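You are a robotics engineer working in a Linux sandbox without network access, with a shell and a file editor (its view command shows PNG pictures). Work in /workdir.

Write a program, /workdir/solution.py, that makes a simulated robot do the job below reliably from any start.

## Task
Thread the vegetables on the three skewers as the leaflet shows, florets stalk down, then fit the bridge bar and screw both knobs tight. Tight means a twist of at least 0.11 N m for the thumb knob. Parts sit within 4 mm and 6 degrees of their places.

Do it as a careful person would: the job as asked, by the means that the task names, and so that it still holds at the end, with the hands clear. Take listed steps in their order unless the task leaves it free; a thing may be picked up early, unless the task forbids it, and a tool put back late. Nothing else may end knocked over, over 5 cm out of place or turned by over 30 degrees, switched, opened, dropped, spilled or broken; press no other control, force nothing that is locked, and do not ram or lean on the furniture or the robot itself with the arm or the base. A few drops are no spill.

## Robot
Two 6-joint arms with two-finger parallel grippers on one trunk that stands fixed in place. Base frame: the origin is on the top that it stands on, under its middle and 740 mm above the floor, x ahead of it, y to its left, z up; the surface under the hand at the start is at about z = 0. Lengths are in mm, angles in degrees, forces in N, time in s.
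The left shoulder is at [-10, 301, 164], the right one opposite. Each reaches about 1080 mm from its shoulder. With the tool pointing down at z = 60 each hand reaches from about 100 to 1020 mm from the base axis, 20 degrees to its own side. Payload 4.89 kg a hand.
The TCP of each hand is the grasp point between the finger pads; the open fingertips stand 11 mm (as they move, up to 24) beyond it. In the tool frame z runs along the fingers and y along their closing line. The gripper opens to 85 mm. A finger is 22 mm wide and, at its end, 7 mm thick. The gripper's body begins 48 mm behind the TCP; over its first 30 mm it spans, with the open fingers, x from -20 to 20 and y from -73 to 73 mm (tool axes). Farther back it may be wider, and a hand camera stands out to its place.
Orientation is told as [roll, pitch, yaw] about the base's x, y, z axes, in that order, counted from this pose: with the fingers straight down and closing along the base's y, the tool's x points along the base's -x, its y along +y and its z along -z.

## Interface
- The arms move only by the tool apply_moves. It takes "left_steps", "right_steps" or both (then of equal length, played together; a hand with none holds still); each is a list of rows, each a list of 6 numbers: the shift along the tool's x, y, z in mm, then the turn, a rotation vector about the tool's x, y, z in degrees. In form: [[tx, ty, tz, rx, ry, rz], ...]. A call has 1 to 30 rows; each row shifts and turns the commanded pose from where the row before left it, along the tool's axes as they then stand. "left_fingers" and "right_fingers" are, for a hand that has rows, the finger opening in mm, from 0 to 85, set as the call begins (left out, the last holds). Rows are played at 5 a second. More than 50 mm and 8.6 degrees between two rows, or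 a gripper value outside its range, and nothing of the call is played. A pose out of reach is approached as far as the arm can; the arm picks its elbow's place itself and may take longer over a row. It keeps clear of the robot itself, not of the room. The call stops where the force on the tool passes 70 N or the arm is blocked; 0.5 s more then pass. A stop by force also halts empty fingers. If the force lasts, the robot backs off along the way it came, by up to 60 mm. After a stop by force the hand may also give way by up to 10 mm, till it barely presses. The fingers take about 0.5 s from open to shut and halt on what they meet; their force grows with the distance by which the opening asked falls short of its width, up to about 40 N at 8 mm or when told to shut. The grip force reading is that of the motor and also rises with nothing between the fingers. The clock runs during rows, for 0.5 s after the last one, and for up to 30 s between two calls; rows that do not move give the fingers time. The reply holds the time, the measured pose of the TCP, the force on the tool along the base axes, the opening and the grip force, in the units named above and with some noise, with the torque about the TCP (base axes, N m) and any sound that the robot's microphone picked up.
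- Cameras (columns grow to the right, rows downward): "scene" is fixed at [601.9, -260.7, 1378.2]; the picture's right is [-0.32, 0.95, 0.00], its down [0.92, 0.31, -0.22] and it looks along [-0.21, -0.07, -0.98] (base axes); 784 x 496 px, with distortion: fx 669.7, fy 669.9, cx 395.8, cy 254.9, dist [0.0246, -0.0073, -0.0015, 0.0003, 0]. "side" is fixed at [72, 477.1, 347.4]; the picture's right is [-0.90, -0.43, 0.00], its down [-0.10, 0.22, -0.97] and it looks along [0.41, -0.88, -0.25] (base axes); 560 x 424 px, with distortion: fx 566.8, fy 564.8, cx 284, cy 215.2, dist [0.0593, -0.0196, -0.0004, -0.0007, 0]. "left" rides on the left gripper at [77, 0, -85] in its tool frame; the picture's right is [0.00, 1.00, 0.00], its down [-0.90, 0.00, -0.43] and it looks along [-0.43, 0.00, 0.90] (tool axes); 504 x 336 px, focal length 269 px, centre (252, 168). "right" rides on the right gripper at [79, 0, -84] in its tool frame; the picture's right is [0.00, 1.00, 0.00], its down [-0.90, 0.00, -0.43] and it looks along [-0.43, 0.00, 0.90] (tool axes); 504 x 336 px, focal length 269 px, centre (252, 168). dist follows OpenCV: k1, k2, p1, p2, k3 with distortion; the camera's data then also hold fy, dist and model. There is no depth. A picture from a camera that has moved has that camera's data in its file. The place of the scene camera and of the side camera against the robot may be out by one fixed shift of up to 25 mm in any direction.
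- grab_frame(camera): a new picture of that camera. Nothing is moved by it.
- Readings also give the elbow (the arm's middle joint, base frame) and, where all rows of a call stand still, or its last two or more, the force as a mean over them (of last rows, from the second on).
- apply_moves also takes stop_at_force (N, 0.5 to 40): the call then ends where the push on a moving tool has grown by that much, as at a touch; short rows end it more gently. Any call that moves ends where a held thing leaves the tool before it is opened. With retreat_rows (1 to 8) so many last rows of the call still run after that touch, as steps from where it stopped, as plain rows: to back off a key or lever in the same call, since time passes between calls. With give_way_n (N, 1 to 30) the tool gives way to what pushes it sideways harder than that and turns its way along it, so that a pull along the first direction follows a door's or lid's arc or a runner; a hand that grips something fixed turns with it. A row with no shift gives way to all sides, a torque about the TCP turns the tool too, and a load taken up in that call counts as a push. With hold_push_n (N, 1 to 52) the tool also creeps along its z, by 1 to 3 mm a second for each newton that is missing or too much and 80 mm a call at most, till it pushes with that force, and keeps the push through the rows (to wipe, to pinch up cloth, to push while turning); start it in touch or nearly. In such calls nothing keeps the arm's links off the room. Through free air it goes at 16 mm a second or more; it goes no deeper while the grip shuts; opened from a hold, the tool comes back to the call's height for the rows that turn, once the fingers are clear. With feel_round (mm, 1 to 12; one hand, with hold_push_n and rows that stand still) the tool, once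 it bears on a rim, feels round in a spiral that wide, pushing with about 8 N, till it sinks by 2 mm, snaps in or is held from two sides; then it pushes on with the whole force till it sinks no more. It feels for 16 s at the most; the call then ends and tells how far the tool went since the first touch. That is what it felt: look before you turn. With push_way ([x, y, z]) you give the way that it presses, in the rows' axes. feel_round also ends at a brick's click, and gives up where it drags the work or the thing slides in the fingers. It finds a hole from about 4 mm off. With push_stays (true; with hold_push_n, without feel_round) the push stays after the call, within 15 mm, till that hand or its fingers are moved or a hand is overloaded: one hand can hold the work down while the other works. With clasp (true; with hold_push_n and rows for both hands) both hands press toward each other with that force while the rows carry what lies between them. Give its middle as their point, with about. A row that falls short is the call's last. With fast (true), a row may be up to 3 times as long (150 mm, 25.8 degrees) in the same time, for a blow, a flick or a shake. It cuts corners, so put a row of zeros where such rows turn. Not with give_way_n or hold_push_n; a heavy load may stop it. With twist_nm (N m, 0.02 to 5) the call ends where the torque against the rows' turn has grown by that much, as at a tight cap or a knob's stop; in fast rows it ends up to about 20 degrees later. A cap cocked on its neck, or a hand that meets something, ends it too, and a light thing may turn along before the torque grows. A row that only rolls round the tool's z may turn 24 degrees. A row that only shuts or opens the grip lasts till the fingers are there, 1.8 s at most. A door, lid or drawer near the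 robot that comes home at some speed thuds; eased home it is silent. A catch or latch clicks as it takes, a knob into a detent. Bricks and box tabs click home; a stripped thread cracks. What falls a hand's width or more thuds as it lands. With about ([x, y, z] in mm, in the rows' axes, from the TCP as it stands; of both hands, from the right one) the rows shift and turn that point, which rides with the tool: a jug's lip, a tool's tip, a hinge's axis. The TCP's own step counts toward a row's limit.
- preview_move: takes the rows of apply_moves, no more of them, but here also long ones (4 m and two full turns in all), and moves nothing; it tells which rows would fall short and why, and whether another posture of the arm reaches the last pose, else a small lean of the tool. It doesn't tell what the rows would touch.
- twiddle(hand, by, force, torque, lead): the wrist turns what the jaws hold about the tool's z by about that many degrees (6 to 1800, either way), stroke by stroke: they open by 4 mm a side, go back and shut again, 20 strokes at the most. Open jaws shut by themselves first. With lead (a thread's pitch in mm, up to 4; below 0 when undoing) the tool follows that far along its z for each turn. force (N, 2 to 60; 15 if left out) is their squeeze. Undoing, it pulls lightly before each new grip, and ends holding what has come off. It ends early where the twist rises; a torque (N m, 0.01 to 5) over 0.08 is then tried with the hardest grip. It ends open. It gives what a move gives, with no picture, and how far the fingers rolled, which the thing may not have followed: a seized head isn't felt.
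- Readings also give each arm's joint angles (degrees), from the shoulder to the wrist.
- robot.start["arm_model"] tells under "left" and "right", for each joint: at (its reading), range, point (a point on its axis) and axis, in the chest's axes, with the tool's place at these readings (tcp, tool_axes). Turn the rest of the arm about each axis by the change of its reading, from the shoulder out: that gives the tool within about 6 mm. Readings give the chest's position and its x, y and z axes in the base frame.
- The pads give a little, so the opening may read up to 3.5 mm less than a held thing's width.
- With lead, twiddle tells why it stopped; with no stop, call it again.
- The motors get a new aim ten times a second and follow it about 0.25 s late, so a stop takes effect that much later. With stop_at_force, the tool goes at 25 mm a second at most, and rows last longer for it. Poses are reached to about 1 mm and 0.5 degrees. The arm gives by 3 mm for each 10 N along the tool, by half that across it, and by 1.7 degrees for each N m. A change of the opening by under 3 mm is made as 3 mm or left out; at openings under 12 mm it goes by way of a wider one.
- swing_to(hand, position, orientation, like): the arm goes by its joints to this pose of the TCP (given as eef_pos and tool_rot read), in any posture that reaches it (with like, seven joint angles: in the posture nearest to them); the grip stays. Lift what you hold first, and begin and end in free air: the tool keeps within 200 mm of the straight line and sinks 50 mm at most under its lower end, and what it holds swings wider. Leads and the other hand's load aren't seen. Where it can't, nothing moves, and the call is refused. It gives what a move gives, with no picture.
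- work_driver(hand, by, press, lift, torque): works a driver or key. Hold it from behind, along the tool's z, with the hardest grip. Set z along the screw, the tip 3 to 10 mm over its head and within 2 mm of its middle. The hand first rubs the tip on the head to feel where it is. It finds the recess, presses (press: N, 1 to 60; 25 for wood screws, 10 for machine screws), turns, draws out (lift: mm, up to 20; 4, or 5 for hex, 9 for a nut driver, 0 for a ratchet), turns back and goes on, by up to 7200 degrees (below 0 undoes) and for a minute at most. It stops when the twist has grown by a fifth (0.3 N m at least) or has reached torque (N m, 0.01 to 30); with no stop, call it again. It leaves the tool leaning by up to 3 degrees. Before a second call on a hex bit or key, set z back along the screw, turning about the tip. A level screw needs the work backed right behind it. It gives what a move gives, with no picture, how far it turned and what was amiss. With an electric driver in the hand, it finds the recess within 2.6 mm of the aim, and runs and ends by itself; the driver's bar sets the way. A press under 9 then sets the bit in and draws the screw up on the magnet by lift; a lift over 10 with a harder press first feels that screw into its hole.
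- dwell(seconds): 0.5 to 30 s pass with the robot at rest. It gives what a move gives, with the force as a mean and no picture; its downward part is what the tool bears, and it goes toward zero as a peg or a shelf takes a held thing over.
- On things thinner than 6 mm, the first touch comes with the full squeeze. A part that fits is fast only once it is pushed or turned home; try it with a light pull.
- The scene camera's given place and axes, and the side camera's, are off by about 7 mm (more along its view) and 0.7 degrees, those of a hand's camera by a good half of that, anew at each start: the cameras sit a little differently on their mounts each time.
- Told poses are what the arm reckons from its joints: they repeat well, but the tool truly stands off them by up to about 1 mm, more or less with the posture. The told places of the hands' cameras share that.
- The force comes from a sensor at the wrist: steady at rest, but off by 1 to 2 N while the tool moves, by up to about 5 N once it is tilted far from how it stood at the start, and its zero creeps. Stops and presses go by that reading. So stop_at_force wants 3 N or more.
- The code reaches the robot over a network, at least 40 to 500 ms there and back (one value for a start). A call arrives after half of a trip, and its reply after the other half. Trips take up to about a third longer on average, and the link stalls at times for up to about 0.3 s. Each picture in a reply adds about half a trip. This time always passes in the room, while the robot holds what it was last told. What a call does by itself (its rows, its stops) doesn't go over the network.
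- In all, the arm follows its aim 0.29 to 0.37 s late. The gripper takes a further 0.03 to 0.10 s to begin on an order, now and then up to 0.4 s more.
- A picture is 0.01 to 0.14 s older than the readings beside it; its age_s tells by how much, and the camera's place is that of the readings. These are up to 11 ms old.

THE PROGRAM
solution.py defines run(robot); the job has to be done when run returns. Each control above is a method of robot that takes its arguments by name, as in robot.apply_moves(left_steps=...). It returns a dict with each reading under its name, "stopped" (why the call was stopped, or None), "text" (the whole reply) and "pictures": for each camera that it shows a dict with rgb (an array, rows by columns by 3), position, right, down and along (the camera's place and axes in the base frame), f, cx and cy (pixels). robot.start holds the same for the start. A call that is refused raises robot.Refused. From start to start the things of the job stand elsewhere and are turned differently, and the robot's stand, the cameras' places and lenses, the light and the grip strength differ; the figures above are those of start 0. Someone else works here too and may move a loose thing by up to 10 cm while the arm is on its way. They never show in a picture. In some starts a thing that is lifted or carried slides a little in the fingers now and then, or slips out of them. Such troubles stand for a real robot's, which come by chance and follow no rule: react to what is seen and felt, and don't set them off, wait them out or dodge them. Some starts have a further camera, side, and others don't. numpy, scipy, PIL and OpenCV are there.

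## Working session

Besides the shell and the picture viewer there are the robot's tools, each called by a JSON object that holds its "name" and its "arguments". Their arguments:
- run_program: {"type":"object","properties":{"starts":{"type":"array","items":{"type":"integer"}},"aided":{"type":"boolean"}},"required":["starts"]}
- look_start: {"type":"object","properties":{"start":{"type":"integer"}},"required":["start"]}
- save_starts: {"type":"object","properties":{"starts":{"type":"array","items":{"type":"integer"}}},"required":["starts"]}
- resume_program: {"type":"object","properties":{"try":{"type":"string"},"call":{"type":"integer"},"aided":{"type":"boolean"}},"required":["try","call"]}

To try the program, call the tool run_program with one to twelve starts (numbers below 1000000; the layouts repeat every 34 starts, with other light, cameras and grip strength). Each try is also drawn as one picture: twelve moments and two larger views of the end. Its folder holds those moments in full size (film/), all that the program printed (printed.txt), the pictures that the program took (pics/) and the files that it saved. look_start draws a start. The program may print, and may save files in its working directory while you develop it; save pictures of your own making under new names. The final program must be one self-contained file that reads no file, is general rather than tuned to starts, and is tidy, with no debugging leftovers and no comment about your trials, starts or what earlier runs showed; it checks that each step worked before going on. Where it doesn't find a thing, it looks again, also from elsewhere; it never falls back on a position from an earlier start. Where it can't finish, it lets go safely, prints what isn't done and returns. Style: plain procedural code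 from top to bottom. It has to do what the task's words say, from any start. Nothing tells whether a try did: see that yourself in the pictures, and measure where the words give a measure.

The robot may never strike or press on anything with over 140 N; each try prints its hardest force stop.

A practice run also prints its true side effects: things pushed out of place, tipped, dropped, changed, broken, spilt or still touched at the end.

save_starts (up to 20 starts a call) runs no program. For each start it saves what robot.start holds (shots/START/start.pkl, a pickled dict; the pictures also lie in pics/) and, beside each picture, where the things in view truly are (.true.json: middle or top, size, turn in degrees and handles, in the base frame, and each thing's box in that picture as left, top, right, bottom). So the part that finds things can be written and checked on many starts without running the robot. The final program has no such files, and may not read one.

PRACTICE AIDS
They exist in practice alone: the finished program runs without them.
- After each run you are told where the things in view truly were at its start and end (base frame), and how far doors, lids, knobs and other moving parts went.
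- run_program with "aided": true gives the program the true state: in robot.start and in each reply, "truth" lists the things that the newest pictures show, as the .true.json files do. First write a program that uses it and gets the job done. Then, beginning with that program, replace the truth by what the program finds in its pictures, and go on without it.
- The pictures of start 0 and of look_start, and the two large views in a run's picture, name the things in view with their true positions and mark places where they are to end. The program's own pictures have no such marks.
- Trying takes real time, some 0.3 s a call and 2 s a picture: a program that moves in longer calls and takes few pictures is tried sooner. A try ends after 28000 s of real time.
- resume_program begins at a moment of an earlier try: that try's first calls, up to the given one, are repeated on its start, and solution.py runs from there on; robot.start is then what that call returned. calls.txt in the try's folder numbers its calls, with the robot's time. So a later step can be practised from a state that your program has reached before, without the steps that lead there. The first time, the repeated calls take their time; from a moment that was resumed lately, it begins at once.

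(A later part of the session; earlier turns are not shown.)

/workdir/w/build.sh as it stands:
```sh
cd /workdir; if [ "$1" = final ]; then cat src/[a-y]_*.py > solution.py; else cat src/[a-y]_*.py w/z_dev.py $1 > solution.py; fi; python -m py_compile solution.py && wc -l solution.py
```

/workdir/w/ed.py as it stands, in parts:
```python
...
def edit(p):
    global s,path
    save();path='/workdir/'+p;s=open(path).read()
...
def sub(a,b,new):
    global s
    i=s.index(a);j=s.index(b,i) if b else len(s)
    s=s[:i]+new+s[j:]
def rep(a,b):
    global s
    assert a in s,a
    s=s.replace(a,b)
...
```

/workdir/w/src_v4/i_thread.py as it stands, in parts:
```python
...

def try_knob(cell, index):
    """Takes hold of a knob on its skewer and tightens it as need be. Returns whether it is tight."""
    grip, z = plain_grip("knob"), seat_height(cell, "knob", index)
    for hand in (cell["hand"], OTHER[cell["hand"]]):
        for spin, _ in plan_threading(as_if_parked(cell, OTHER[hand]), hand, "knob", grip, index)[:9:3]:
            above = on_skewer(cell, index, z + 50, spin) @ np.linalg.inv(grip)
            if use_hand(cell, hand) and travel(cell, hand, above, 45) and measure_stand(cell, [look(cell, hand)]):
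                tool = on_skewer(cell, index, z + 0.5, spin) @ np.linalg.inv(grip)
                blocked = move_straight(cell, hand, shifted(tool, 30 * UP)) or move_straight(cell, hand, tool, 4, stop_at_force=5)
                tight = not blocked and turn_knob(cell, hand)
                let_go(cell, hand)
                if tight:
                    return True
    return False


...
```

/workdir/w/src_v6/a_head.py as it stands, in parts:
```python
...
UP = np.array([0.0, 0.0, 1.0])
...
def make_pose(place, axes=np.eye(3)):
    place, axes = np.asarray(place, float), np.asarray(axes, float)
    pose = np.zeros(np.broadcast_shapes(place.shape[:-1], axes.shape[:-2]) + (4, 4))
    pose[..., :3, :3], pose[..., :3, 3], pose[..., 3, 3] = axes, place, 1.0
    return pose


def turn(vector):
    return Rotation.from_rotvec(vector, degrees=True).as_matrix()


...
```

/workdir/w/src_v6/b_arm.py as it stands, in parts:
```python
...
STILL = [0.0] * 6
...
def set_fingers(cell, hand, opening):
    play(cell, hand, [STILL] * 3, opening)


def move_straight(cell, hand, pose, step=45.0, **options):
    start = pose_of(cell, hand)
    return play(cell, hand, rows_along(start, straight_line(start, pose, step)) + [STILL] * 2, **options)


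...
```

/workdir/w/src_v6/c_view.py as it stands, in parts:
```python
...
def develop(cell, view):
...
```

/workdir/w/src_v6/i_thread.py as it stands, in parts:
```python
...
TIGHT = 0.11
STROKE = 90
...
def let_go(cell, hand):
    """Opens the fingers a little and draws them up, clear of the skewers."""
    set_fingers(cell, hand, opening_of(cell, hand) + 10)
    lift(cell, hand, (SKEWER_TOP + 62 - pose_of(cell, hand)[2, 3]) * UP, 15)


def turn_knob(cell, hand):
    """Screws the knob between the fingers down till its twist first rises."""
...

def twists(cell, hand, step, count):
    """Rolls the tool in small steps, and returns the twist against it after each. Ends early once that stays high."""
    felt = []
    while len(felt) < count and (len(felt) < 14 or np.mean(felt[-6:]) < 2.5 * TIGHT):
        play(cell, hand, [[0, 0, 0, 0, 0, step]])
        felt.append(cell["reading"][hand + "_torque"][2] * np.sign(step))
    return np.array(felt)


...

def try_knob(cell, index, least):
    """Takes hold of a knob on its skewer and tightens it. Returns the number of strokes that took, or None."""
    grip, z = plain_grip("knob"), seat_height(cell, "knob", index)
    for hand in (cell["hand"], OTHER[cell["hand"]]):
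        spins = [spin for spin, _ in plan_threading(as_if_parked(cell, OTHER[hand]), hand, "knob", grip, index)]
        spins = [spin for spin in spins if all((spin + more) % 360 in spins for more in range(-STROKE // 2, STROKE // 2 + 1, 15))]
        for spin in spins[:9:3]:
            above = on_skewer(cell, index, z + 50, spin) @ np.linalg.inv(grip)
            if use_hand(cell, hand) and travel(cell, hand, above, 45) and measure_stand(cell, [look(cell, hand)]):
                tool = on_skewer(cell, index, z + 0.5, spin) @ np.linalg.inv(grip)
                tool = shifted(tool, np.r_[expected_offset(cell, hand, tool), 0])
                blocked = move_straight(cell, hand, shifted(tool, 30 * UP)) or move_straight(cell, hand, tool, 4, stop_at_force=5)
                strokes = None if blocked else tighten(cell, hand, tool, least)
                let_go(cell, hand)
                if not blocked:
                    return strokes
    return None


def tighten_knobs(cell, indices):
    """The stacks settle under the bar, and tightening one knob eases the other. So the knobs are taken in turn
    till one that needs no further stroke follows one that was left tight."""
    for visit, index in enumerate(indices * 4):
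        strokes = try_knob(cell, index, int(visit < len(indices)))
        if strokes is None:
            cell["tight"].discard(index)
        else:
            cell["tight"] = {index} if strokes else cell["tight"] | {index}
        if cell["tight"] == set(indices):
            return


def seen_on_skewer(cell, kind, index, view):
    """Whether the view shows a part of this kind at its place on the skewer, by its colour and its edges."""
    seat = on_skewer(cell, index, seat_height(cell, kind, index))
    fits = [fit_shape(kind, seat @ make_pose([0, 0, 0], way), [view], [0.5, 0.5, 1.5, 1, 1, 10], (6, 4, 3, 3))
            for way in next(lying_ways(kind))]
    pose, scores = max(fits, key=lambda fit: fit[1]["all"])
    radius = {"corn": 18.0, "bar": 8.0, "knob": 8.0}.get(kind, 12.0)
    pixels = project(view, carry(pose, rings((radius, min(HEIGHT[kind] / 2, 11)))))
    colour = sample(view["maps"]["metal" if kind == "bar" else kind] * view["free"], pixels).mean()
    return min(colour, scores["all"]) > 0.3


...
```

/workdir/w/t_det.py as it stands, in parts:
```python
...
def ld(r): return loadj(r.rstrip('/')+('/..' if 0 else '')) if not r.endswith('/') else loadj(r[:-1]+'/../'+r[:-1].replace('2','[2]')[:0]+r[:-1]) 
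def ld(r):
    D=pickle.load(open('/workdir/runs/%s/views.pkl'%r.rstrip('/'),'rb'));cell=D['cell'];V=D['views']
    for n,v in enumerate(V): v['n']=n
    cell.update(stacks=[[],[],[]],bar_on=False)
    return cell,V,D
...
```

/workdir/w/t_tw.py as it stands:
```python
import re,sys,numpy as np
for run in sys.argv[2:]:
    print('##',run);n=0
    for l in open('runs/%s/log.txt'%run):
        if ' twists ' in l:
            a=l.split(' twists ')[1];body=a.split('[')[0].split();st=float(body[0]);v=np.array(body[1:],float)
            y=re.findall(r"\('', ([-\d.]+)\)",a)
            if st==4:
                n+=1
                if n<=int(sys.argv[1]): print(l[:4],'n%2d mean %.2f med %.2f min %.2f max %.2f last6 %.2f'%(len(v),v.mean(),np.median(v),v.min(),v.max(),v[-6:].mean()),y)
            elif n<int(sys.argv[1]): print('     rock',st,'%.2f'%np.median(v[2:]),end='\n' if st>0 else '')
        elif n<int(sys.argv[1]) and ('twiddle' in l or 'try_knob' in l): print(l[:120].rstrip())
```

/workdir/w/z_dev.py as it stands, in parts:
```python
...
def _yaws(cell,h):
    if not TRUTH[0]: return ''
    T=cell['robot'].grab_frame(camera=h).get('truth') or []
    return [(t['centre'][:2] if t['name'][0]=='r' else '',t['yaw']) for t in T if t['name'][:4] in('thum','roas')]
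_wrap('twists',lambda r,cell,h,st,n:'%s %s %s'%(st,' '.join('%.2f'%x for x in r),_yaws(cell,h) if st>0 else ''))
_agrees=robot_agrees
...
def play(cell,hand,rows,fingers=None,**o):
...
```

```bash
cd /workdir; ls runs/042_start47 | head; ls runs | tail -20; grep -E " twists 4" runs/042_start47/log.txt | head -14 | cut -c1-200; python w/t_tw.py 14 042_start64 | grep -v rock
```

```text
calls.txt
film
film.png
log.txt
pics
printed.txt
solution.py
views.pkl
031_start1
032_start23
033_start23
034_start1
035_start23
036_start23
037_start17
037_start20
037_start22
037_start4
038_start20
039_start20
040_start20
041_start20
042_start40
042_start47
042_start49
042_start58
042_start59
042_start64
1368 2450   twists 4 0.13 0.18 0.19 0.27 0.25 0.31 0.24 0.22 0.15 0.10 0.12 0.17 0.22 0.28 0.18 0.22 0.26 0.27 0.23 0.20 0.16 0.10 [([366.0, -539.0], -90.0), ('', -7.0), ('', 56.0)]
1414 2655   twists 4 0.19 0.22 0.18 0.18 0.26 0.26 0.28 0.22 0.15 0.14 0.09 0.10 0.09 0.08 0.11 0.09 0.07 0.17 0.05 0.08 0.09 0.14 [([366.0, -539.0], -90.0), ('', -7.0), ('', 17.0)]
1459 2855   twists 4 0.24 0.16 0.23 0.29 0.21 0.20 0.14 0.12 0.11 0.14 0.15 0.24 0.12 0.24 0.21 0.27 0.17 0.21 0.15 0.13 0.13 0.12 [([366.0, -539.0], -90.0), ('', -8.0), ('', 6.0)]
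1505 3052   twists 4 0.10 0.11 0.25 0.22 0.19 0.19 0.28 0.21 0.17 0.09 0.06 0.11 0.13 0.24 0.20 0.13 0.20 0.29 0.25 0.16 0.16 0.07 [([365.0, -539.0], -90.0), ('', -7.0), ('', 7.0)]
1550 3247   twists 4 0.06 0.16 0.21 0.22 0.22 0.26 0.26 0.23 0.19 0.17 0.11 0.07 0.14 0.19 0.26 0.16 0.19 0.22 0.23 0.24 0.15 0.16 [([366.0, -538.0], -90.0), ('', -7.0), ('', 3.0)]
1597 3438   twists 4 0.03 0.13 0.17 0.20 0.17 0.20 0.29 0.25 0.19 0.18 0.15 0.11 0.09 0.14 0.20 0.22 0.25 0.16 0.20 0.28 0.21 0.18 [([367.0, -538.0], -91.0), ('', -8.0), ('', -3.0)]
1644 3635   twists 4 0.13 0.10 0.11 0.11 0.18 0.21 0.23 0.23 0.29 0.26 0.20 0.17 0.14 0.08 0.07 0.19 0.24 0.24 0.15 0.24 0.21 0.23 [([366.0, -539.0], -90.0), ('', -8.0), ('', -5.0)]
1689 3843   twists 4 0.17 0.04 0.06 0.09 0.16 0.23 0.21 0.17 0.21 0.30 0.16 0.22 0.14 0.07 0.09 0.11 0.21 0.19 0.19 0.25 0.29 0.23 [([365.0, -539.0], -90.0), ('', -7.0), ('', -5.0)]
1734 4049   twists 4 0.19 0.08 0.09 0.12 0.11 0.26 0.12 0.14 0.24 0.22 0.20 0.18 0.15 0.12 0.09 0.12 0.18 0.19 0.20 0.18 0.17 0.26 [([365.0, -539.0], -90.0), ('', -8.0), ('', -11.0)]
1775 4185   twists 4 0.18 0.24 0.24 0.20 0.17 0.12 0.09 0.15 0.18 0.23 0.20 0.22 0.25 0.27 0.20 0.18 0.13 0.10 0.10 0.17 0.22 0.22 [([365.0, -538.0], -90.0), ('', -20.0), ('', -11.0)]
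1821 4388   twists 4 0.25 0.28 0.25 0.21 0.15 0.09 0.12 0.14 0.20 0.23 0.19 0.19 0.28 0.29 0.20 0.20 0.13 0.06 0.09 0.14 0.23 0.20 [([365.0, -538.0], -90.0), ('', -21.0), ('', -11.0)]
1898 4684   twists 4 0.23 0.14 0.11 0.06 0.10 0.20 0.21 0.25 0.20 0.18 0.25 0.28 0.18 0.12 0.15 0.05 0.12 0.12 0.15 0.21 0.18 0.20 [([366.0, -537.0], -90.0), ('', -21.0), ('', -15.0)]
1943 4893   twists 4 0.28 0.20 0.09 0.13 0.06 0.12 0.21 0.28 0.24 0.19 0.28 0.26 0.26 0.19 0.15 0.10 0.13 0.04 0.22 0.17 0.18 0.12 [([366.0, -537.0], -91.0), ('', -22.0), ('', -14.0)]
1989 5100   twists 4 0.22 0.24 0.12 0.07 0.12 -0.03 0.19 0.21 0.25 0.18 0.26 0.26 0.12 0.17 0.22 0.18 0.25 0.14 0.16 0.13 0.10 0.10 [([367.0, -536.0], -91.0), ('', -22.0), ('', -32.0)]
## 042_start64
1375 1611   twiddle 720.0 [371.1, -160.0, 142.8] [-0.11, -0.01, 0.02] None
1418 1811   twiddle 720.0 [370.9, -160.2, 140.4] [-0.12, 0.04, 0.01] None
1469 2031   twiddle 720.0 [370.1, -160.1, 138.0] [-0.13, 0.08, 0.01] None
1520 2197   twiddle 322.0 [369.5, -160.0, 136.8] [-0.07, 0.04, 0.02] the twist at the wrist rose to the torque asked for
1613 2376   twiddle 720.0 [371.8, -292.0, 142.6] [-0.05, 0.2, 0.0] None
1665 2514   twiddle 720.0 [372.3, -292.1, 140.2] [0.03, 0.19, 0.0] None
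1715 2695   twiddle 611.0 [371.6, -292.1, 139.6] [-0.04, 0.24, 0.04] the twist at the wrist rose to the torque asked for
1815 n22 mean 0.23 med 0.24 min 0.14 max 0.29 last6 0.24 ['12.0', '86.0']
1862 n22 mean 0.21 med 0.20 min 0.13 max 0.30 last6 0.16 ['12.0', '66.0']
1907 n19 mean 0.25 med 0.26 min 0.16 max 0.33 last6 0.28 ['12.0', '51.0']
1951 n20 mean 0.24 med 0.24 min 0.01 max 0.34 last6 0.28 ['12.0', '44.0']
1998 n22 mean 0.24 med 0.25 min 0.14 max 0.34 last6 0.26 ['12.0', '33.0']
2036 n14 mean 0.27 med 0.28 min 0.17 max 0.36 last6 0.31 ['12.0', '27.0']
2074 n15 mean 0.25 med 0.25 min 0.10 max 0.35 last6 0.29 ['12.0', '22.0']
2121 n22 mean 0.20 med 0.21 min 0.03 max 0.31 last6 0.11 ['13.0', '17.0']
2169 n22 mean 0.20 med 0.21 min 0.06 max 0.32 last6 0.16 ['14.0', '15.0']
2175 4414  try_knob None
2205 n16 mean 0.23 med 0.23 min 0.14 max 0.30 last6 0.28 ['-28.0', '15.0']
2252 n22 mean 0.24 med 0.24 min 0.14 max 0.32 last6 0.27 ['-54.0', '15.0']
2291 n14 mean 0.27 med 0.29 min 0.16 max 0.37 last6 0.32 ['-63.0', '15.0']
2329 n14 mean 0.28 med 0.28 min 0.17 max 0.37 last6 0.31 ['-63.0', '16.0']
2366 n14 mean 0.28 med 0.29 min 0.16 max 0.35 last6 0.31 ['-63.0', '16.0']
```

```bash
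cd /workdir; cat w/ed.py w/t_exam.py; sed -n 1,40p w/t_det.py; cat src/e_fit.py; grep -nE "===|measure_part|NOT THERE|take|seen_on" runs/042_start40/log.txt | cut -c1-170 | head -40
```

```text
s=path=None
def edit(p):
    global s,path
    save();path='/workdir/'+p;s=open(path).read()
def save():
    if path: open(path,'w').write(s)
def sub(a,b,new):
    global s
    i=s.index(a);j=s.index(b,i) if b else len(s)
    s=s[:i]+new+s[j:]
def rep(a,b):
    global s
    assert a in s,a
    s=s.replace(a,b)
import atexit;atexit.register(save)
from t_det import *
import time
def exam(cell,kind,c,views):
    near=[pose for pose,_ in candidates(top_view(cell,views),kind) if np.linalg.norm(pose[:2,3]-c[:2])<25]
    if not near: return None,0,{}
    pose,score=measure_part(kind,near[0],views)
    return pose,score,fit_shape(kind,pose,views,[.1]*6,(3,))[1]
if __name__=='__main__':
  for r in [RUNS[int(a)] for a in sys.argv[1:]]:
    cell,V,D=ld(r);print(r)
    for kind,c,t,ns in D['exam']:
        views=[V[n] for n in ns]
        if not views: print('  no views',kind,c);continue
        for v in views: develop(cell,v)
        if t: t=tthing([x for v in views for x in v['all']],kind,c) if tthing([x for v in views for x in v['all']],kind) else t
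        for k in [kind]+({'courgette':['floret'],'floret':['courgette'],'corn':['courgette','floret']}.get(kind,[]) if t else []):
            pose,score,sc=exam(cell,k,c,views);true=t is not None and k==kind
            if true: print('  T %-9s %.2f %s'%(k,score,fs(sc)),'tilt %d/%d'%(tilt(pose),t['tilt']) if pose is not None else '',(pose[:3,3]-t['centre']).round(1) if pose is not None else '',ns)
            elif score>.3: print('  F %-9s %.2f %s'%(k,score,fs(sc)),'tilt %d'%tilt(pose),kind if t else (c[:2]-cell['stand'][:2,3]).round(),ns)
        for v in views: [v.pop(k) for k in('maps','rgb','tone')]
from ds import *
RUNS=['019_start2/','019_start32','019_start7','019_start24','019_start15','019_start22','016_start30','016_start13','014_start12']
def ld(r): return loadj(r.rstrip('/')+('/..' if 0 else '')) if not r.endswith('/') else loadj(r[:-1]+'/../'+r[:-1].replace('2','[2]')[:0]+r[:-1]) 
def ld(r):
    D=pickle.load(open('/workdir/runs/%s/views.pkl'%r.rstrip('/'),'rb'));cell=D['cell'];V=D['views']
    for n,v in enumerate(V): v['n']=n
    cell.update(stacks=[[],[],[]],bar_on=False)
    return cell,V,D
def survey_test(r):
    cell,V,D=ld(r);sv=[v for v in V[:24] if v['tag']=='survey']
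    for v in sv: develop(cell,v)
    ch=cell['chart']=top_view(cell,sv)
    T={tuple(t['centre']):t for v in sv for t in v['all'] or []}
    out=[]
    for k in HEIGHT:
        tr=[np.array(c) for c,t in T.items() if KIND.get(t['name'][:4])==k];C=candidates(ch,k)
        good=[max([s for p,s in C if np.linalg.norm(p[:2,3]-c[:2])<15],default=0) for c in tr]
        bad=[(s,p) for p,s in C if all(np.linalg.norm(p[:2,3]-c[:2])>=15 for c in tr)]
        def what(p):
            t=min(T.values(),key=lambda t:np.linalg.norm(np.array(t['centre'][:2])-p[:2,3]))
            return KIND.get(t['name'][:4],'leaf')[:4] if np.linalg.norm(np.array(t['centre'][:2])-p[:2,3])<20 else '%d,%d'%tuple(p[:2,3]-cell['stand'][:2,3])
        out.append('   %-9s %s | %d: %s'%(k,' '.join('%.2f'%g for g in good),len(bad),' '.join('%.2f(%s)'%(s,what(p)) for s,p in bad[:4])))
    print(r);print('\n'.join(out))
    return ch
if __name__=='__main__':
    ims=[cmap(survey_test(r))[::-1,::-1][20:250,40:450] for r in RUNS]
    cv2.imwrite('w/a.png',np.vstack([np.hstack(ims[i:i+3]) for i in (0,3,6)]))
# ---------------------------------------------------------------- fitting a shape to its edges in the pictures

def rings(*levels, x=0.0, half=(0.0, 0.0)):
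    """Points on circles (radius, z) round the z axis; with half, on rectangles with corners that round."""
    angle = (np.arange(32) + 0.5) * np.pi / 16
    way = np.c_[np.cos(angle), np.sin(angle)]
    return np.vstack([np.c_[radius * way + np.sign(way) * half + [x, 0], np.full(32, z)] for radius, z in levels])


def both_faces(radius, z, material, role, **shape):
    return [(rings((radius, side * z), **shape), material, role) for side in (1, -1)]


# Each shape is a list of convex pieces: their points, their material, and what they are.
SHAPE = {
    "corn": [(rings((19.6, -11), (20.8, -8), (20.8, 8), (19.6, 11)), "corn", "body")]
    + both_faces(15.3, 11, "pale", "face") + both_faces(3.7, 11, "pale", "hole"),
    "courgette": [(rings((19.5, -10), (19.5, 10)), "courgette", "body")]
    + both_faces(19.0, 10, "flesh", "face") + both_faces(3.7, 10, "pale", "hole"),
    "pepper": [(rings((5.5, -6), (7.5, -3), (7.5, 2), (4.5, 6), half=(10.3, 10.3)), "pepper", "body")]
    + both_faces(0.8, 6, "pepper", "hole", half=(2.7, 2.7)),
    "floret": [(rings((14, -6), (18, -3), (19.3, 2), (18, 7), (14, 12), (7, 15.5)), "floret", "body"),
               (rings((10.5, -16), (11.5, -8)), "pale", "body"), (rings((3.9, 15.5)), "pale", "hole"),
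               (rings((3.9, -16)), "pale", "hole"), (rings((10.5, -16)), "flesh", "face")],
    "knob": [(rings((13.3, -8.5), (13.3, 7), (9, 8.5)), "knob", "body")],
    "bar": both_faces(0.1, 5, "metal", "face", half=(81.9, 10.9))
    + [hole for x in (-SKEWER_PITCH, 0, SKEWER_PITCH) for hole in both_faces(3.9, 5, "metal", "hole", x=x)],
    "bar on edge": both_faces(0.1, 11, "metal", "face", half=(81.9, 4.9)),
    "stand": [(rings((14.5, 15.7), half=(90.8, 35.8)), "tray", "body")]}


def corners_of(kind, pose):
    return carry(pose, np.vstack([points for points, _, _ in SHAPE[kind]]))


def contours(kind, pose, view):
    """Where the shape's edges should show: points on them, their outward directions, material and role."""
    found, hulls = [], []
    eye = (view["eye"][:3, 3] - pose[:3, 3]) @ pose[:3, :3]
    for points, material, role in SHAPE[kind]:
        if role != "body" and unit(eye - points.mean(0))[2] * np.sign(points[0, 2]) < 0.3:
            continue
        points = carry(pose, points)
        pixels = project(view, points).astype(np.float32)
        order = cv2.convexHull(pixels, returnPoints=False)[:, 0]
        sides = pixels[np.roll(order, -1)] - pixels[order]
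        run = np.r_[0, np.cumsum(np.linalg.norm(sides, axis=1) + 1e-6)]
        count = int(np.clip(run[-1] / 4, 12, 140))
        marks = (np.arange(count) + 0.5) * run[-1] / count
        side = np.searchsorted(run, marks) - 1
        share = ((marks - run[side]) / np.diff(run)[side])[:, None]
        points = (1 - share) * points[order[side]] + share * points[np.roll(order, -1)[side]]
        found.append((points, unit(sides[side] @ [[0, -1], [1, 0]]), material, role))
        hulls.append(pixels[order] if role == "body" else None)
    for number, (points, outward, material, role) in enumerate(found):
        pixels = project(view, points)
        shown = np.min([sample(view["free"], pixels + step * outward) for step in (-3, 3)], axis=0) > 0.9
        for other, hull in enumerate(hulls):
            if role == "body" and hull is not None and other != number:
                shown &= [cv2.pointPolygonTest(hull, pixel, False) < 0 for pixel in (pixels + 2 * outward).tolist()]
        if shown.any():
            yield points[shown], outward[shown], material, role


def nearest_edges(view, pixels, outward, material, role, reach):
    """How far out from these pixels the material's edge truly lies, and how plain it is there, from 0 to 1."""
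    steps = np.arange(-2 * reach - 5, 2 * reach + 6) / 2
    line = pixels[:, None] + steps[:, None] * outward[:, None]
    tone, inside = sample(view["tone"], line), sample(view["maps"][material], line)
    rise = tone[:, 7:-3] - tone[:, 3:-7]
    if role == "hole":
        strength = np.maximum(rise.sum(-1), 0) / 1.7 * (0.3 + 0.7 * inside[:, 10:])
    elif material == "tray":
        strength = np.maximum(rise[..., 0] - rise[..., 2], 0) * inside[:, :-10]
    else:
        strength = np.linalg.norm(rise, axis=-1) * np.maximum(inside[:, :-10] - 0.85 * inside[:, 10:], 0)
    steps = steps[5:-5]
    best = np.argmax(strength / (1 + (steps / reach) ** 2), axis=1)
    peak = strength[np.arange(len(best)), best]
    near = np.maximum(strength - 0.6 * peak[:, None], 0) * (abs(steps - steps[best][:, None]) <= 1.5) + 1e-9
    return near @ steps / near.sum(1), ramp(peak, 0.1, 0.7)


def fit_shape(kind, pose, views, slack, reaches=(12, 8, 5, 4, 3, 3), slack_axes=np.eye(3)):
    """Moves the shape from this pose till its edges lie on those in the views. slack tells how far it may be
    off along and about the axes. Returns the pose and, for each role, the share of edges that agree."""
    first = pose
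    stiff = np.diag(1 / np.asarray(slack, float)) @ np.kron(np.eye(2), slack_axes.T)
    for reach in reaches:
        slopes, offsets, weights, roles = [np.zeros((0, 6))], [[]], [[]], []
        for view in views:
            for points, outward, material, role in contours(kind, pose, view):
                pixels = project(view, points)
                offset, plain = nearest_edges(view, pixels, outward, material, role, reach)
                slope = np.stack([np.sum((project(view, points + 0.1 * axis) - pixels) * outward, 1) * 10 for axis in np.eye(3)], 1)
                slopes.append(np.c_[slope, np.radians(np.cross(points - pose[:3, 3], slope))])
                offsets.append(offset)
                weights.append(plain)
                roles += [role] * len(points)
        slopes, offsets, weights, roles = np.vstack(slopes), np.hstack(offsets), np.hstack(weights), np.array(roles)
        strayed = np.r_[pose[:3, 3] - first[:3, 3], turn_between(pose[:3, :3].T, first[:3, :3].T)]
        change = np.zeros(6)
        for _ in range(4):
            trust = 0.4 * weights / (1 + ((offsets - slopes @ change) / (reach / 3)) ** 2)
            change = np.linalg.solve((slopes.T * trust) @ slopes + stiff.T @ stiff,
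                                     (slopes.T * trust) @ offsets - stiff.T @ stiff @ strayed)
        pose = make_pose(pose[:3, 3] + change[:3], turn(change[3:]) @ pose[:3, :3])
    agree = weights / (1 + ((offsets - slopes @ change) / 1.5) ** 4)
    scores = {role: float(agree[roles == role].mean()) for role in set(roles)}
    scores["all"] = float(agree.sum() / (len(agree) + 3))
    return pose, scores


4:  58   44  === corn on 0
5:  71   55    measure_part corn [454.  166.1  17.5] tilt 20.1 yaw 10.6 score 0.83 v[16, 17] err [ 1.   0.1 -0.5] true tilt 22 yaw 68.0
6:  91   75   take left ok [-1.9 -0.  14.9] askew -0.4 w 42.8 13.2N F [0.0, -0.4, -1.3]
11: 117  100    seen_on_skewer True v22 err [ 0.8 -0.2  0. ] true tilt 0 yaw -44.0
12: 117  100  === courgette on 1
13: 128  109    measure_part courgette [624.6 116.6  10. ] tilt 0.0 yaw 8.3 score 0.82 v[23, 24] err [1.6 0.6 0. ] true tilt 0 yaw 113.0
14: 148  126   take left ok [ 0.4  0.  15.7] askew -0.2 w 36.7 11.9N F [-0.1, -0.1, -0.6]
19: 181  166    seen_on_skewer True v29 err [1.9 1.1 0. ] true tilt 0 yaw -170.0
20: 181  166  === pepper on 2
21: 192  175    measure_part pepper [ 307.6 -347.8   14. ] tilt 0.0 yaw 18.3 score 0.81 v[30, 31] err [1.6 0.2 0. ] true tilt 0 yaw 18.0
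22: 211  193   take left ok [-0.1  0.  20.3] askew 0.3 w 34.6 10.6N F [-0.2, -0.1, 0.1]
27: 236  220    seen_on_skewer True v36 err [ 0.9 -0.4  0. ] true tilt 0 yaw -79.0
28: 236  220  === pepper on 0
29: 247  230    measure_part pepper [ 130.  -264.9    6. ] tilt 0.0 yaw 89.5 score 0.86 v[37, 38] err [1.  0.1 0. ] true tilt 0 yaw -90.0
30: 271  249   take left ok [ 0.5 -0.  19.9] askew -0.0 w 34.6 13.1N F [0.1, -0.3, -0.3]
35: 299  279    seen_on_skewer True v43 err [ 0.5 -0.9  0. ] true tilt 0 yaw 96.0
36: 299  279  === floret on 1
37: 310  289    measure_part floret [264.1 -65.   16.4] tilt 16.7 yaw -10.5 score 0.56 v[44, 45] err [-128.9  247.    -7.6] true tilt 0 yaw -142.0
38: 330  307   take left ok [ 2.4  0.  14.9] askew -4.3 w 38.2 10.9N F [0.1, -0.4, -0.7]
43: 355  339    seen_on_skewer False v50 err [-82.4 154.4  35. ] true tilt 56 yaw 153.0
45: 362  343    seen_on_skewer False v50 err [-82.3 154.2  35. ] true tilt 56 yaw 153.0
46: 362  343    seen_on_skewer True v51 err [-82.3 154.2  35. ] true tilt 56 yaw 153.0
47: 362  343  === courgette on 2
48: 373  352   examine NOT THERE [263. -63.  10.]
51: 393  367    measure_part courgette [280.6   3.3  17.4] tilt 20.2 yaw 4.2 score 0.78 v[56, 57] err [0.6 0.3 1.4] true tilt 21 yaw -72.0
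52: 412  383   take left ok [ 1.4  0.  15.5] askew -10.4 w 38.2 9.7N F [0.6, -0.3, -0.7]
57: 438  413    seen_on_skewer True v62 err [ 1.7 -0.2  0. ] true tilt 0 yaw -157.0
58: 438  413  === courgette on 0
59: 448  421   examine NOT THERE [ 281. -315.   10.]
63: 511  467    measure_part courgette [ 260.3 -471.4    6.8] tilt 53.3 yaw -2.7 score 0.49 v[77, 78] err [-126.7 -281.4  -31.2] true tilt 0 yaw -157.0
64: 511  467   examine NOT THERE [ 260. -474.   10.]
69: 613  541   examine NOT THERE [362. -90.  10.]
72: 633  556   examine NOT THERE [473. -93.  10.]
77: 684  596   examine NOT THERE [362. -90.  10.]
80: 703  612   examine NOT THERE [ 284. -321.   10.]
83: 732  632   examine NOT THERE [ 260. -474.   10.]
86: 750  646   examine NOT THERE [ 458. -294.   10.]
89: 775  664   examine NOT THERE [ 260. -471.   10.]
92: 793  679   examine NOT THERE [ 464. -288.   10.]
95: 812  694   examine NOT THERE [107. -93.  10.]
```

```bash
cd /workdir; cat src/c_view.py src/g_survey.py
```

```text
# ---------------------------------------------------------------- pictures

WOOD_TINT = np.array([0.22, -0.28])
BALL = unit(np.array([way for way in itertools.product((-1.0, 0.0, 1.0), repeat=3) if any(way)]))


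def camera_pose(picture):
    axes = np.array([picture["right"], picture["down"], picture["along"]], float).T
    return make_pose(picture["position"], Rotation.from_matrix(axes).as_matrix())


def project(view, points):
    local = (points - view["eye"][:3, 3]) @ view["eye"][:3, :3]
    return view["f"] * local[..., :2] / np.maximum(local[..., 2:], 1.0) + view["middle"]


def rays(view, pixels):
    flat = (np.asarray(pixels, float) - view["middle"]) / view["f"]
    return unit(np.concatenate([flat, np.ones_like(flat[..., :1])], -1)) @ view["eye"][:3, :3].T


def sample(image, pixels):
    """The image's values at these places, between the pixels too; 0 outside."""
    where = np.clip(pixels - 0.5, -10, 5000).astype(np.float32).reshape(-1, pixels.shape[-2], 2)
    values = cv2.remap(np.asarray(image, np.float32), where, None, cv2.INTER_LINEAR)
    return values.reshape(pixels.shape[:-1] + image.shape[2:])


def blot_out(mask, view, points):
    """Clears the pixels that a convex body with these corners hides."""
    points = np.asarray(points, float)
    points = points[(points - view["eye"][:3, 3]) @ view["eye"][:3, 2] > 15]
    if len(points) > 2:
        pixels = np.clip((project(view, points) - 0.5) * 16, -3e5, 3e5).round().astype(np.int32)
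        cv2.fillConvexPoly(mask, cv2.convexHull(pixels), 0, shift=4)


def colour_gains(images):
    """Gains that make white neutral and give the table its usual brightness."""
    pixels = np.vstack([cv2.blur(image.astype(np.float32), (5, 5))[::3, ::3].reshape(-1, 3) for image in images])
    pixels = pixels[(pixels.max(1) > 60) & (pixels.max(1) < 245)] + 1
    tint = np.log(pixels[:, ::2] / pixels[:, 1:2])
    counts = ndimage.gaussian_filter(np.histogram2d(*tint.T, bins=200, range=[[-1, 1], [-1, 1]])[0], 2.5)
    pairs = counts * np.roll(counts, -np.round(WOOD_TINT * 100).astype(int), (0, 1))
    white = (np.array(np.unravel_index(np.argmax(pairs), pairs.shape)) - 99.5) / 100
    wood = np.linalg.norm(tint - white - WOOD_TINT, axis=1) < 0.08
    return np.exp([-white[0], 0, -white[1]]) * 105 / np.median(pixels[wood, 1])


def clear_of_robot(view, rods, margin=5):
    """The pixels that neither the fingers nor these rods hide."""
    y, tip = view["opening"] / 2, fingertip(view["opening"])
    mask = np.ones(view["raw"].shape[:2], np.uint8)
    for side in (-1, 1):
        for wide, ys, zs in ((11, (0, 8), (0, -38)), (9, (0, 13), (-7, -38)), (16, (1, 34), (-38, -60))):
            corners = [(x, side * (y + b), tip + c) for x in (-wide, wide) for b in ys for c in zs]
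            blot_out(mask, view, carry(view["tool"], np.array(corners)))
    for end, other_end, radius in rods:
        blot_out(mask, view, (np.linspace(end, other_end, 6)[:, None] + radius * BALL).reshape(-1, 3))
    return cv2.erode(mask, cv2.getStructuringElement(cv2.MORPH_ELLIPSE, (margin, margin)))


def make_view(cell, hand, picture):
    """A hand camera's picture with even colours and with the camera's corrected place."""
    view = {"hand": hand, "raw": picture["rgb"], "told": camera_pose(picture), "f": picture["f"],
            "middle": np.array([picture["cx"], picture["cy"]]), "opening": opening_of(cell, hand),
            "tool": camera_pose(picture) @ np.linalg.inv(cell["mount"][hand]),
            "arms": [(end[0], other_end[0], radius) for arm in SIDE
                     for end, other_end, radius in arm_links(cell, arm, joints_of(cell, arm))[1][:4 if arm == hand else 8]]}
    develop(cell, view)
    return view


def ramp(values, zero, one):
    return np.clip((values - zero) / (one - zero), 0, 1)


def colour_maps(rgb, glare):
    """For each material, how much each pixel looks like it, from 0 to 1. In glare, all pale materials look alike."""
    soft = cv2.GaussianBlur(rgb, (0, 0), 0.8) + 4
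    light = soft[..., 1]
    red, blue = [np.log(soft[..., k] / light) * (1 + 0.55 * ramp(light, 130, 235)) for k in (0, 2)]
    green = -red - 0.82 * blue
    plain = ramp(abs(green), 0.11, 0.06)
    yellow = ramp(blue, -0.4, -0.52) * ramp(light, 95, 115) * ramp(red, -0.1, -0.04)
    maps = {"wood": plain * ramp(red, 0.08, 0.13) * ramp(light, 22, 32),
            "white": ramp(abs(green), 0.055, 0.03) * ramp(abs(red), 0.08, 0.05) * ramp(light, 60, 85),
            "tray": ramp(blue - red, 0.07, 0.16) * ramp(green, 0.3, 0.2) * ramp(green, -0.2, -0.12),
            "corn": np.maximum(ramp(red, 0.1, 0.17), yellow) * ramp(red, 0.6, 0.48) * ramp(green, 0.1, 0.2) * ramp(light, 32, 48),
            "pale": ramp(abs(red), 0.17, 0.12) * ramp(green, 0.025, 0.06) * ramp(light, 45, 70),
            "peel": ramp(red, 0.22, 0.15) * ramp(red, -0.4, -0.25) * ramp(green, 0.09, 0.17) * ramp(light, 85, 60),
            "pepper": ramp(green, -0.25, -0.55) * ramp(blue, -0.55, -0.4),
            "knob": ramp(light, 105, 75) * ramp(red, 0.15, 0.08) * ramp(blue - red, 0.2, 0.13) * ramp(green, 0.15, 0.09),
            "metal": ramp(abs(green), 0.1, 0.05) * ramp(abs(red), 0.12, 0.07) * ramp(light, 35, 55)}
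    maps["flesh"] = maps["pale"] * ramp(green, 0.11, 0.16)
    maps["courgette"] = np.maximum(maps["peel"], maps["flesh"] * ramp(red + 0.13 * blue, 0.025, 0.005))
    maps["floret"] = maps["pale"] * ramp(green, 0.17, 0.12)
    maps["knob"] = np.maximum(maps["knob"], ramp(light, 45, 30) * ramp(abs(green), 0.25, 0.15))
    maps["glare"] = 0.7 * glare * (1 - yellow)
    for name in ("pale", "flesh", "courgette", "floret"):
        maps[name] = np.maximum(maps[name], maps["glare"])
    return maps


def develop(cell, view):
    hand = view["hand"]
    view["eye"] = view["told"] @ cell["camera_error"][hand]
    gains = cell["gains"][hand].astype(np.float32)
    view["rgb"] = np.minimum(view["raw"] * gains, 255 * gains.min())
    view["maps"] = colour_maps(view["rgb"], ramp(cv2.blur(view["rgb"][..., 1], (3, 3)) / gains.min(), 240, 250))
    view["tone"] = np.sqrt(cv2.GaussianBlur(view["raw"] * gains, (0, 0), 0.6))
    view["free"] = clear_of_robot(view, view["arms"] + MAST, 5 if hand in cell["calibrated"] else 25)


def look(cell, hand):
    return make_view(cell, hand, cell["robot"].grab_frame(camera=hand)["pictures"][hand])


def close_up(cell, hand):
    """A picture of something so near that only the fingers can hide it."""
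    view = look(cell, hand)
    return dict(view, free=clear_of_robot(view, []))


def sight_is_free(cell, hand, joints, target):
    """For rows of joint angles: whether nothing big stands between the hand's camera and the target."""
    pose, links = arm_links(cell, hand, joints)
    eye = (pose @ cell["mount"][hand])[:, :3, 3]
    line = target + np.linspace(0.12, 0.9, 12)[:, None] * (eye - target)[:, None]
    gap = room_distance(cell, line)
    if cell["stand"] is not None and np.linalg.norm(target - cell["stand"][:3, 3]) > 75:
        gap = np.minimum(gap, stand_distance(cell, line) + 6)
    for end, other_end, radius in links[:4] + arm_links(cell, OTHER[hand], joints_of(cell, OTHER[hand]))[1]:
        gap = np.minimum(gap, rod_distance(line, end[:, None], other_end[:, None]) - radius)
    return gap.min(axis=1) > 14


def viewpoints(cell, hand, target, away, earlier=(), slant=25.0):
    """Tool poses that show the target from a side other than the earlier views', the handiest first."""
    mount = cell["mount"][hand]
    axes = np.array([tool_axes(roll, pitch, yaw) for yaw in range(-180, 180, 20) for pitch in (-35, -18, 0, 22, 45)
                     for roll in (-25, 0, 25)])
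    spots = unit(np.array([[x, y, 1.0] for x in (-0.4, 0, 0.4) for y in (-0.25, 0.0)])) * away
    ways = (axes @ mount[:3, :3] @ spots.T).transpose(0, 2, 1).reshape(-1, 3)
    axes, off_middle = np.repeat(axes, len(spots), axis=0), np.tile(np.linalg.norm(spots[:, :2], axis=1) / away, len(axes))
    poses = make_pose(target - ways - axes @ mount[:3, 3], axes)
    joints, good = solve_joints(cell, hand, poses)
    steep = np.degrees(np.arccos(-ways[:, 2] / away))
    cost = (np.linalg.norm((joints - joints_of(cell, hand)) * JOINT_SWEEP, axis=1) / 25 + abs(steep - slant)
            + 15 * off_middle + 0.2 * np.degrees(np.arccos(np.clip(-axes[:, 2, 2], -1, 1))))
    for view in earlier:
        apart = np.degrees(np.arccos(np.clip(unit(ways) @ unit(target - view["eye"][:3, 3]), -1, 1)))
        cost += 2.5 * np.maximum(42 - apart, 0)
    order = np.array([k for k in np.argsort(cost) if good[k] and steep[k] < 58], int)
    for first in range(0, len(order), 400):
        some = order[first:first + 400]
        good = (clearance(cell, hand, joints[some], 85.0, floor=52.0) > 5) & sight_is_free(cell, hand, joints[some], target)
        if good.any():
            return poses[some][good]
    return poses[:0]


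def look_at(cell, hand, target, away, earlier=(), slant=25.0, fingers=85.0, load=None):
    """Takes a picture of the target from about so far away, or from farther where there is no room."""
    for farther in (0, 60, 140):
        for pose in viewpoints(cell, hand, target, away + farther, earlier, slant)[:32:8]:
            if travel(cell, hand, pose, fingers, load):
                return look(cell, hand)
    return None


# ---------------------------------------------------------------- looking round

def begin(robot):
    start = robot.start
    cell = {"robot": robot, "reading": start, "stand": None, "stacks": [[], [], []], "bar_on": False, "tight": set(), "parts": [],
            "hand": None, "hold": None, "calibrated": set(), "camera_error": {hand: np.eye(4) for hand in SIDE},
            "entries": {hand: [] for hand in SIDE},
            "shoulder": {hand: np.add(start["arm_model"][hand]["point"][0], start["chest position"]) for hand in SIDE},
            "gains": {hand: colour_gains([start["pictures"][hand]["rgb"]]) for hand in SIDE}}
    cell["mount"] = {hand: np.linalg.inv(pose_of(cell, hand)) @ camera_pose(start["pictures"][hand]) for hand in SIDE}
    cell["survey"] = [make_view(cell, hand, start["pictures"][hand]) for hand in SIDE]
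    links = arm_links(cell, "right", joints_of(cell, "right"))[1]
    cell["arm_extent"] = min(min(end[0, 1], other_end[0, 1]) - radius for end, other_end, radius in links)
    measure_room(cell)
    return cell


def take_over(cell, hand):
    """Gives this hand the table, with the other arm out of its way."""
    if not (park(cell, OTHER[hand]) or park(cell, hand) and park(cell, OTHER[hand])):
        return False
    cell["hand"] = hand
    return True


def scan(cell, hand, targets, away, slant=10.0):
    views = []
    for target in targets:
        view = look_at(cell, hand, np.array(target, float), away, slant=slant)
        if view is not None:
            views.append(view)
    return views


def learn_camera(cell, hand):
    """Looks at the stand with the hand turned several ways, to learn its camera's place and colours."""
    views = []
    for roll, pitch, yaw, z in ((0, -10, 0, 250), (0, -5, -55, 230), (22, 0, -20, 210), (0, 20, 0, 200), (-22, 0, 20, 210), (0, -5, 55, 230)):
        place = cell["stand"][:3, 3] + [-pitch - 20, -2 * roll, z]
        if travel(cell, hand, make_pose(place, tool_axes(roll, pitch, 0) @ turn(yaw * UP)), 85):
            views.append(look(cell, hand))
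    own = views + [view for view in cell["survey"] if view["hand"] == hand]
    cell["gains"][hand] = colour_gains([view["raw"] for view in own])
    return calibrate(cell, hand, own) and measure_stand(cell, views)


def use_hand(cell, hand):
    return take_over(cell, hand) and (hand in cell["calibrated"] or learn_camera(cell, hand))


def survey(cell, again=0):
    """Looks over the table from the left to the wall, each time again from other places, and notes all that it shows."""
    views, y = [], 250.0 - 70 * (again % 3)
    columns = [(470, 200), (560, 330, 140), (400, 130, 600)][again % 3]
    while True:
        hand = "left" if y > -470 and (y > -250 or cell["side_wall"] > -700) else "right"
        if take_over(cell, hand):
            row = scan(cell, hand, [(x, y, 0) for x in columns], 330 if again else 400, 20 if again else 10)
            views, cell["survey"], columns = views + row, cell["survey"] + row, columns[::-1]
            measure_room(cell)
        if y < cell["side_wall"] + 130:
            break
        y = max(y - 240, cell["side_wall"] + 100)
    stands = [pose for pose, score in candidates(top_view(cell, views), "stand")[:1] if score > 0.45] if views else []
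    if not stands:
        return False
    if cell["stand"] is None or distance(cell["stand"], stands[0]) > 20:
        cell["stand"] = stands[0]
    if not use_hand(cell, "left" if cell["stand"][1, 3] > -330 else "right"):
        return False
    measure_room(cell)
    cell["chart"] = top_view(cell, views)
    note_parts(cell, cell["chart"], HEIGHT)
    return True


def look_round(cell, kind, place):
    """Looks from two sides for a part that was moved or dropped near this place."""
    views = []
    for away in (340, 300):
        view = look_at(cell, cell["hand"], place * [1, 1, 0], away, views, slant=18)
        views += [view] if view else []
    if views:
        measure_stand(cell, views)
        note_parts(cell, top_view(cell, views), [kind])
```

```bash
cd /workdir; cat > w/e1.py <<'E'
from ed import *
edit('src/i_thread.py')
sub('def twists(','def try_knob(','''def twists(cell, hand):
    """Rolls the tool on in small steps, and returns the twist against it after each. Ends early once that stays high."""
    felt = []
    while len(felt) < STROKE // 4 and (len(felt) < 14 or np.mean(felt[-6:]) < 2.5 * TIGHT):
        play(cell, hand, [[0, 0, 0, 0, 0, 4]])
        felt.append(cell["reading"][hand + "_torque"][2])
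    return np.array(felt)


def tighten(cell, hand, tool):
    """Turns the knob on till it bears well over the twist asked for: in one stroke by far, or else in several in a row.
    The twist is taken as a mean, as it swings when the fingers ride over the knob's lobes.
    Returns the number of strokes in which the knob gave way, or None if it didn't come tight."""
    borne, gave = 0.0, 0
    for _ in range(10):
        move_straight(cell, hand, make_pose(tool[:3, 3], turn(STROKE / 2 * UP) @ tool[:3, :3]))
        play(cell, hand, [STILL] * 5, 0)
        felt = twists(cell, hand)
        set_fingers(cell, hand, 42)
        first, last = felt[:12].mean(), felt[-12:].mean()
        gave += min(first, last) < 1.2 * TIGHT
        borne = borne + last if last > 1.2 * TIGHT else 0.0
        if borne > 3.2 * TIGHT:
            return gave
        if felt.max() < 0.6 * TIGHT:
            turn_knob(cell, hand)
    return None


''')
rep('''def try_knob(cell, index, least):
    """Takes hold of a knob on its skewer and tightens it. Returns the number of strokes that took, or None."""''','''def try_knob(cell, index):
    """Takes hold of a knob on its skewer and tightens it. Returns in how many strokes it gave way, or None."""''')
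rep('''                strokes = None if blocked else tighten(cell, hand, tool, least)
                let_go(cell, hand)
                if not blocked:
                    return strokes''','''                gave = None if blocked else tighten(cell, hand, tool)
                let_go(cell, hand)
                if not blocked:
                    return gave''')
sub('def tighten_knobs(','def seen_on_skewer(','''def tighten_knobs(cell, indices):
    """The stacks settle under the bar, and tightening one knob eases the other. So the knobs are taken in turn
    till one that is found still tight follows one that was left tight."""
    for visit, index in enumerate(indices * 3):
        gave = try_knob(cell, index)
        if gave is None:
            cell["tight"].discard(index)
        else:
            cell["tight"] = {index} if gave or visit < len(indices) else cell["tight"] | {index}
        if cell["tight"] == set(indices):
            return


''')
edit('w/z_dev.py')
rep("lambda r,cell,h,st,n:'%s %s %s'%(st,' '.join('%.2f'%x for x in r),_yaws(cell,h) if st>0 else '')","lambda r,cell,h:'4 %s %s'%(' '.join('%.2f'%x for x in r),_yaws(cell,h))")
E
cp -r src w/src_v7; (cd w; python e1.py); sh w/build.sh; cat w/ds.py | head -50
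cat > w/t1.py <<'E'
from t_det import *
cell,V,D=ld('042_start40')
ims=[]
for n in (44,45,50,51):
    v=V[n];develop(cell,v);ims.append(v['rgb'].clip(0,255).astype(np.uint8)[...,::-1])
cv2.imwrite('w/a.png',np.vstack([np.hstack(ims[:2]),np.hstack(ims[2:])]))
E
python w/t1.py
```

```text
1781 solution.py
import sys,pickle,glob,os
sys.path.insert(0,'/workdir/w')
from mont import mont
for f in sorted(glob.glob('/workdir/src/[a-y]_*.py')): exec(compile(open(f).read(),f,'exec'))
def load(run):
    D=pickle.load(open(glob.glob(f'/workdir/runs/{run}*/views.pkl')[0],'rb'))
    V=D['views']
    cell=dict(shoulder={'left':np.array([60.,420,164]),'right':np.array([60.,-420,164])},stacks=[[],[],[]],bar_on=False,stand=None,calibrated=set(),camera_error={h:np.eye(4) for h in SIDE})
    cell['gains']={h:colour_gains([v['raw'] for v in V if v['hand']==h and v['tag'] in('start','survey')]) for h in SIDE}
    for v in V: develop(cell,v)
    return cell,V,D['truth']
def bgr(v): return np.clip(v['rgb'][...,::-1],0,255).astype('u1').copy()
def crop(v,c,r=45,k=2,im=None):
    u=project(v,np.array(c,float))
    return cv2.resize(cv2.getRectSubPix(bgr(v) if im is None else im,(2*r,2*r),(float(u[0]-.5),float(u[1]-.5))),None,fx=k,fy=k,interpolation=cv2.INTER_CUBIC)
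def loadc(run):
    f=f'/workdir/w/cal_{run}.pkl'
    cell,V,T=load(run)
    if not os.path.exists(f):
        for h in SIDE:
            vs=[v for v in V if v['hand']==h]
            if len(vs)>3: calibrate(cell,h,vs)
        pickle.dump(cell['camera_error'],open(f,'wb'))
    cell['camera_error']=pickle.load(open(f,'rb'));cell['calibrated']=set(SIDE)
    for v in V: develop(cell,v)
    return cell,V,T
def ortho(v,pose,xr,yr,z=0,k=4):
    X,Y=np.meshgrid(np.arange(xr[0],xr[1],1/k)+.5/k,np.arange(yr[0],yr[1],1/k)+.5/k)
    P=carry(pose,np.stack([X,Y,0*X+z],-1).reshape(-1,3)).reshape(X.shape+(3,))
    u=project(v,P).astype('f4')-.5
    return cv2.remap(bgr(v),u[...,0],u[...,1],cv2.INTER_CUBIC)
def grid(im,xr,yr,k,xs=(),ys=(),c=(0,255,255)):
    o=im.copy()
    for x in xs: o[::3,int((x-xr[0])*k)]=c
    for y in ys: o[int((y-yr[0])*k),::3]=c
    return o
def tpose(t): return make_pose(t['centre'],turn([0,0,t['yaw']]))
np.set_printoptions(precision=2,suppress=True,linewidth=160)
COL={'wood':(40,80,120),'white':(230,230,230),'tray':(255,80,0),'corn':(0,160,255),'flesh':(0,255,0),'peel':(0,110,0),'pepper':(0,0,255),'floret':(255,0,255),'knob':(160,160,0)}
def cmap(M):
    o=sum(M[k][...,None]*np.array(c) for k,c in COL.items());return np.clip(o,0,255).astype('u1')
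KIND={'corn':'corn','pepp':'pepper','cour':'courgette','core':'floret','thum':'knob','brid':'bar','roas':'stand'}
def overlay(v,kind,P,r=45,k=3,reach=3,c=None):
    c=P[:3,3] if c is None else c
    u=project(v,np.array(c,float));im=crop(v,c,r,k)
    for pts,out,mat,role in contours(kind,P,v):
        px=project(v,pts);off,pl=nearest_edges(v,px,out,mat,role,reach)
        for p,e,w in zip(px,px+out*off[:,None],pl):
            q=((p-u+r)*k).astype(int);cv2.circle(im,tuple(q.tolist()),1,(0,255,255),-1)
            q=((e-u+r)*k).astype(int)
```

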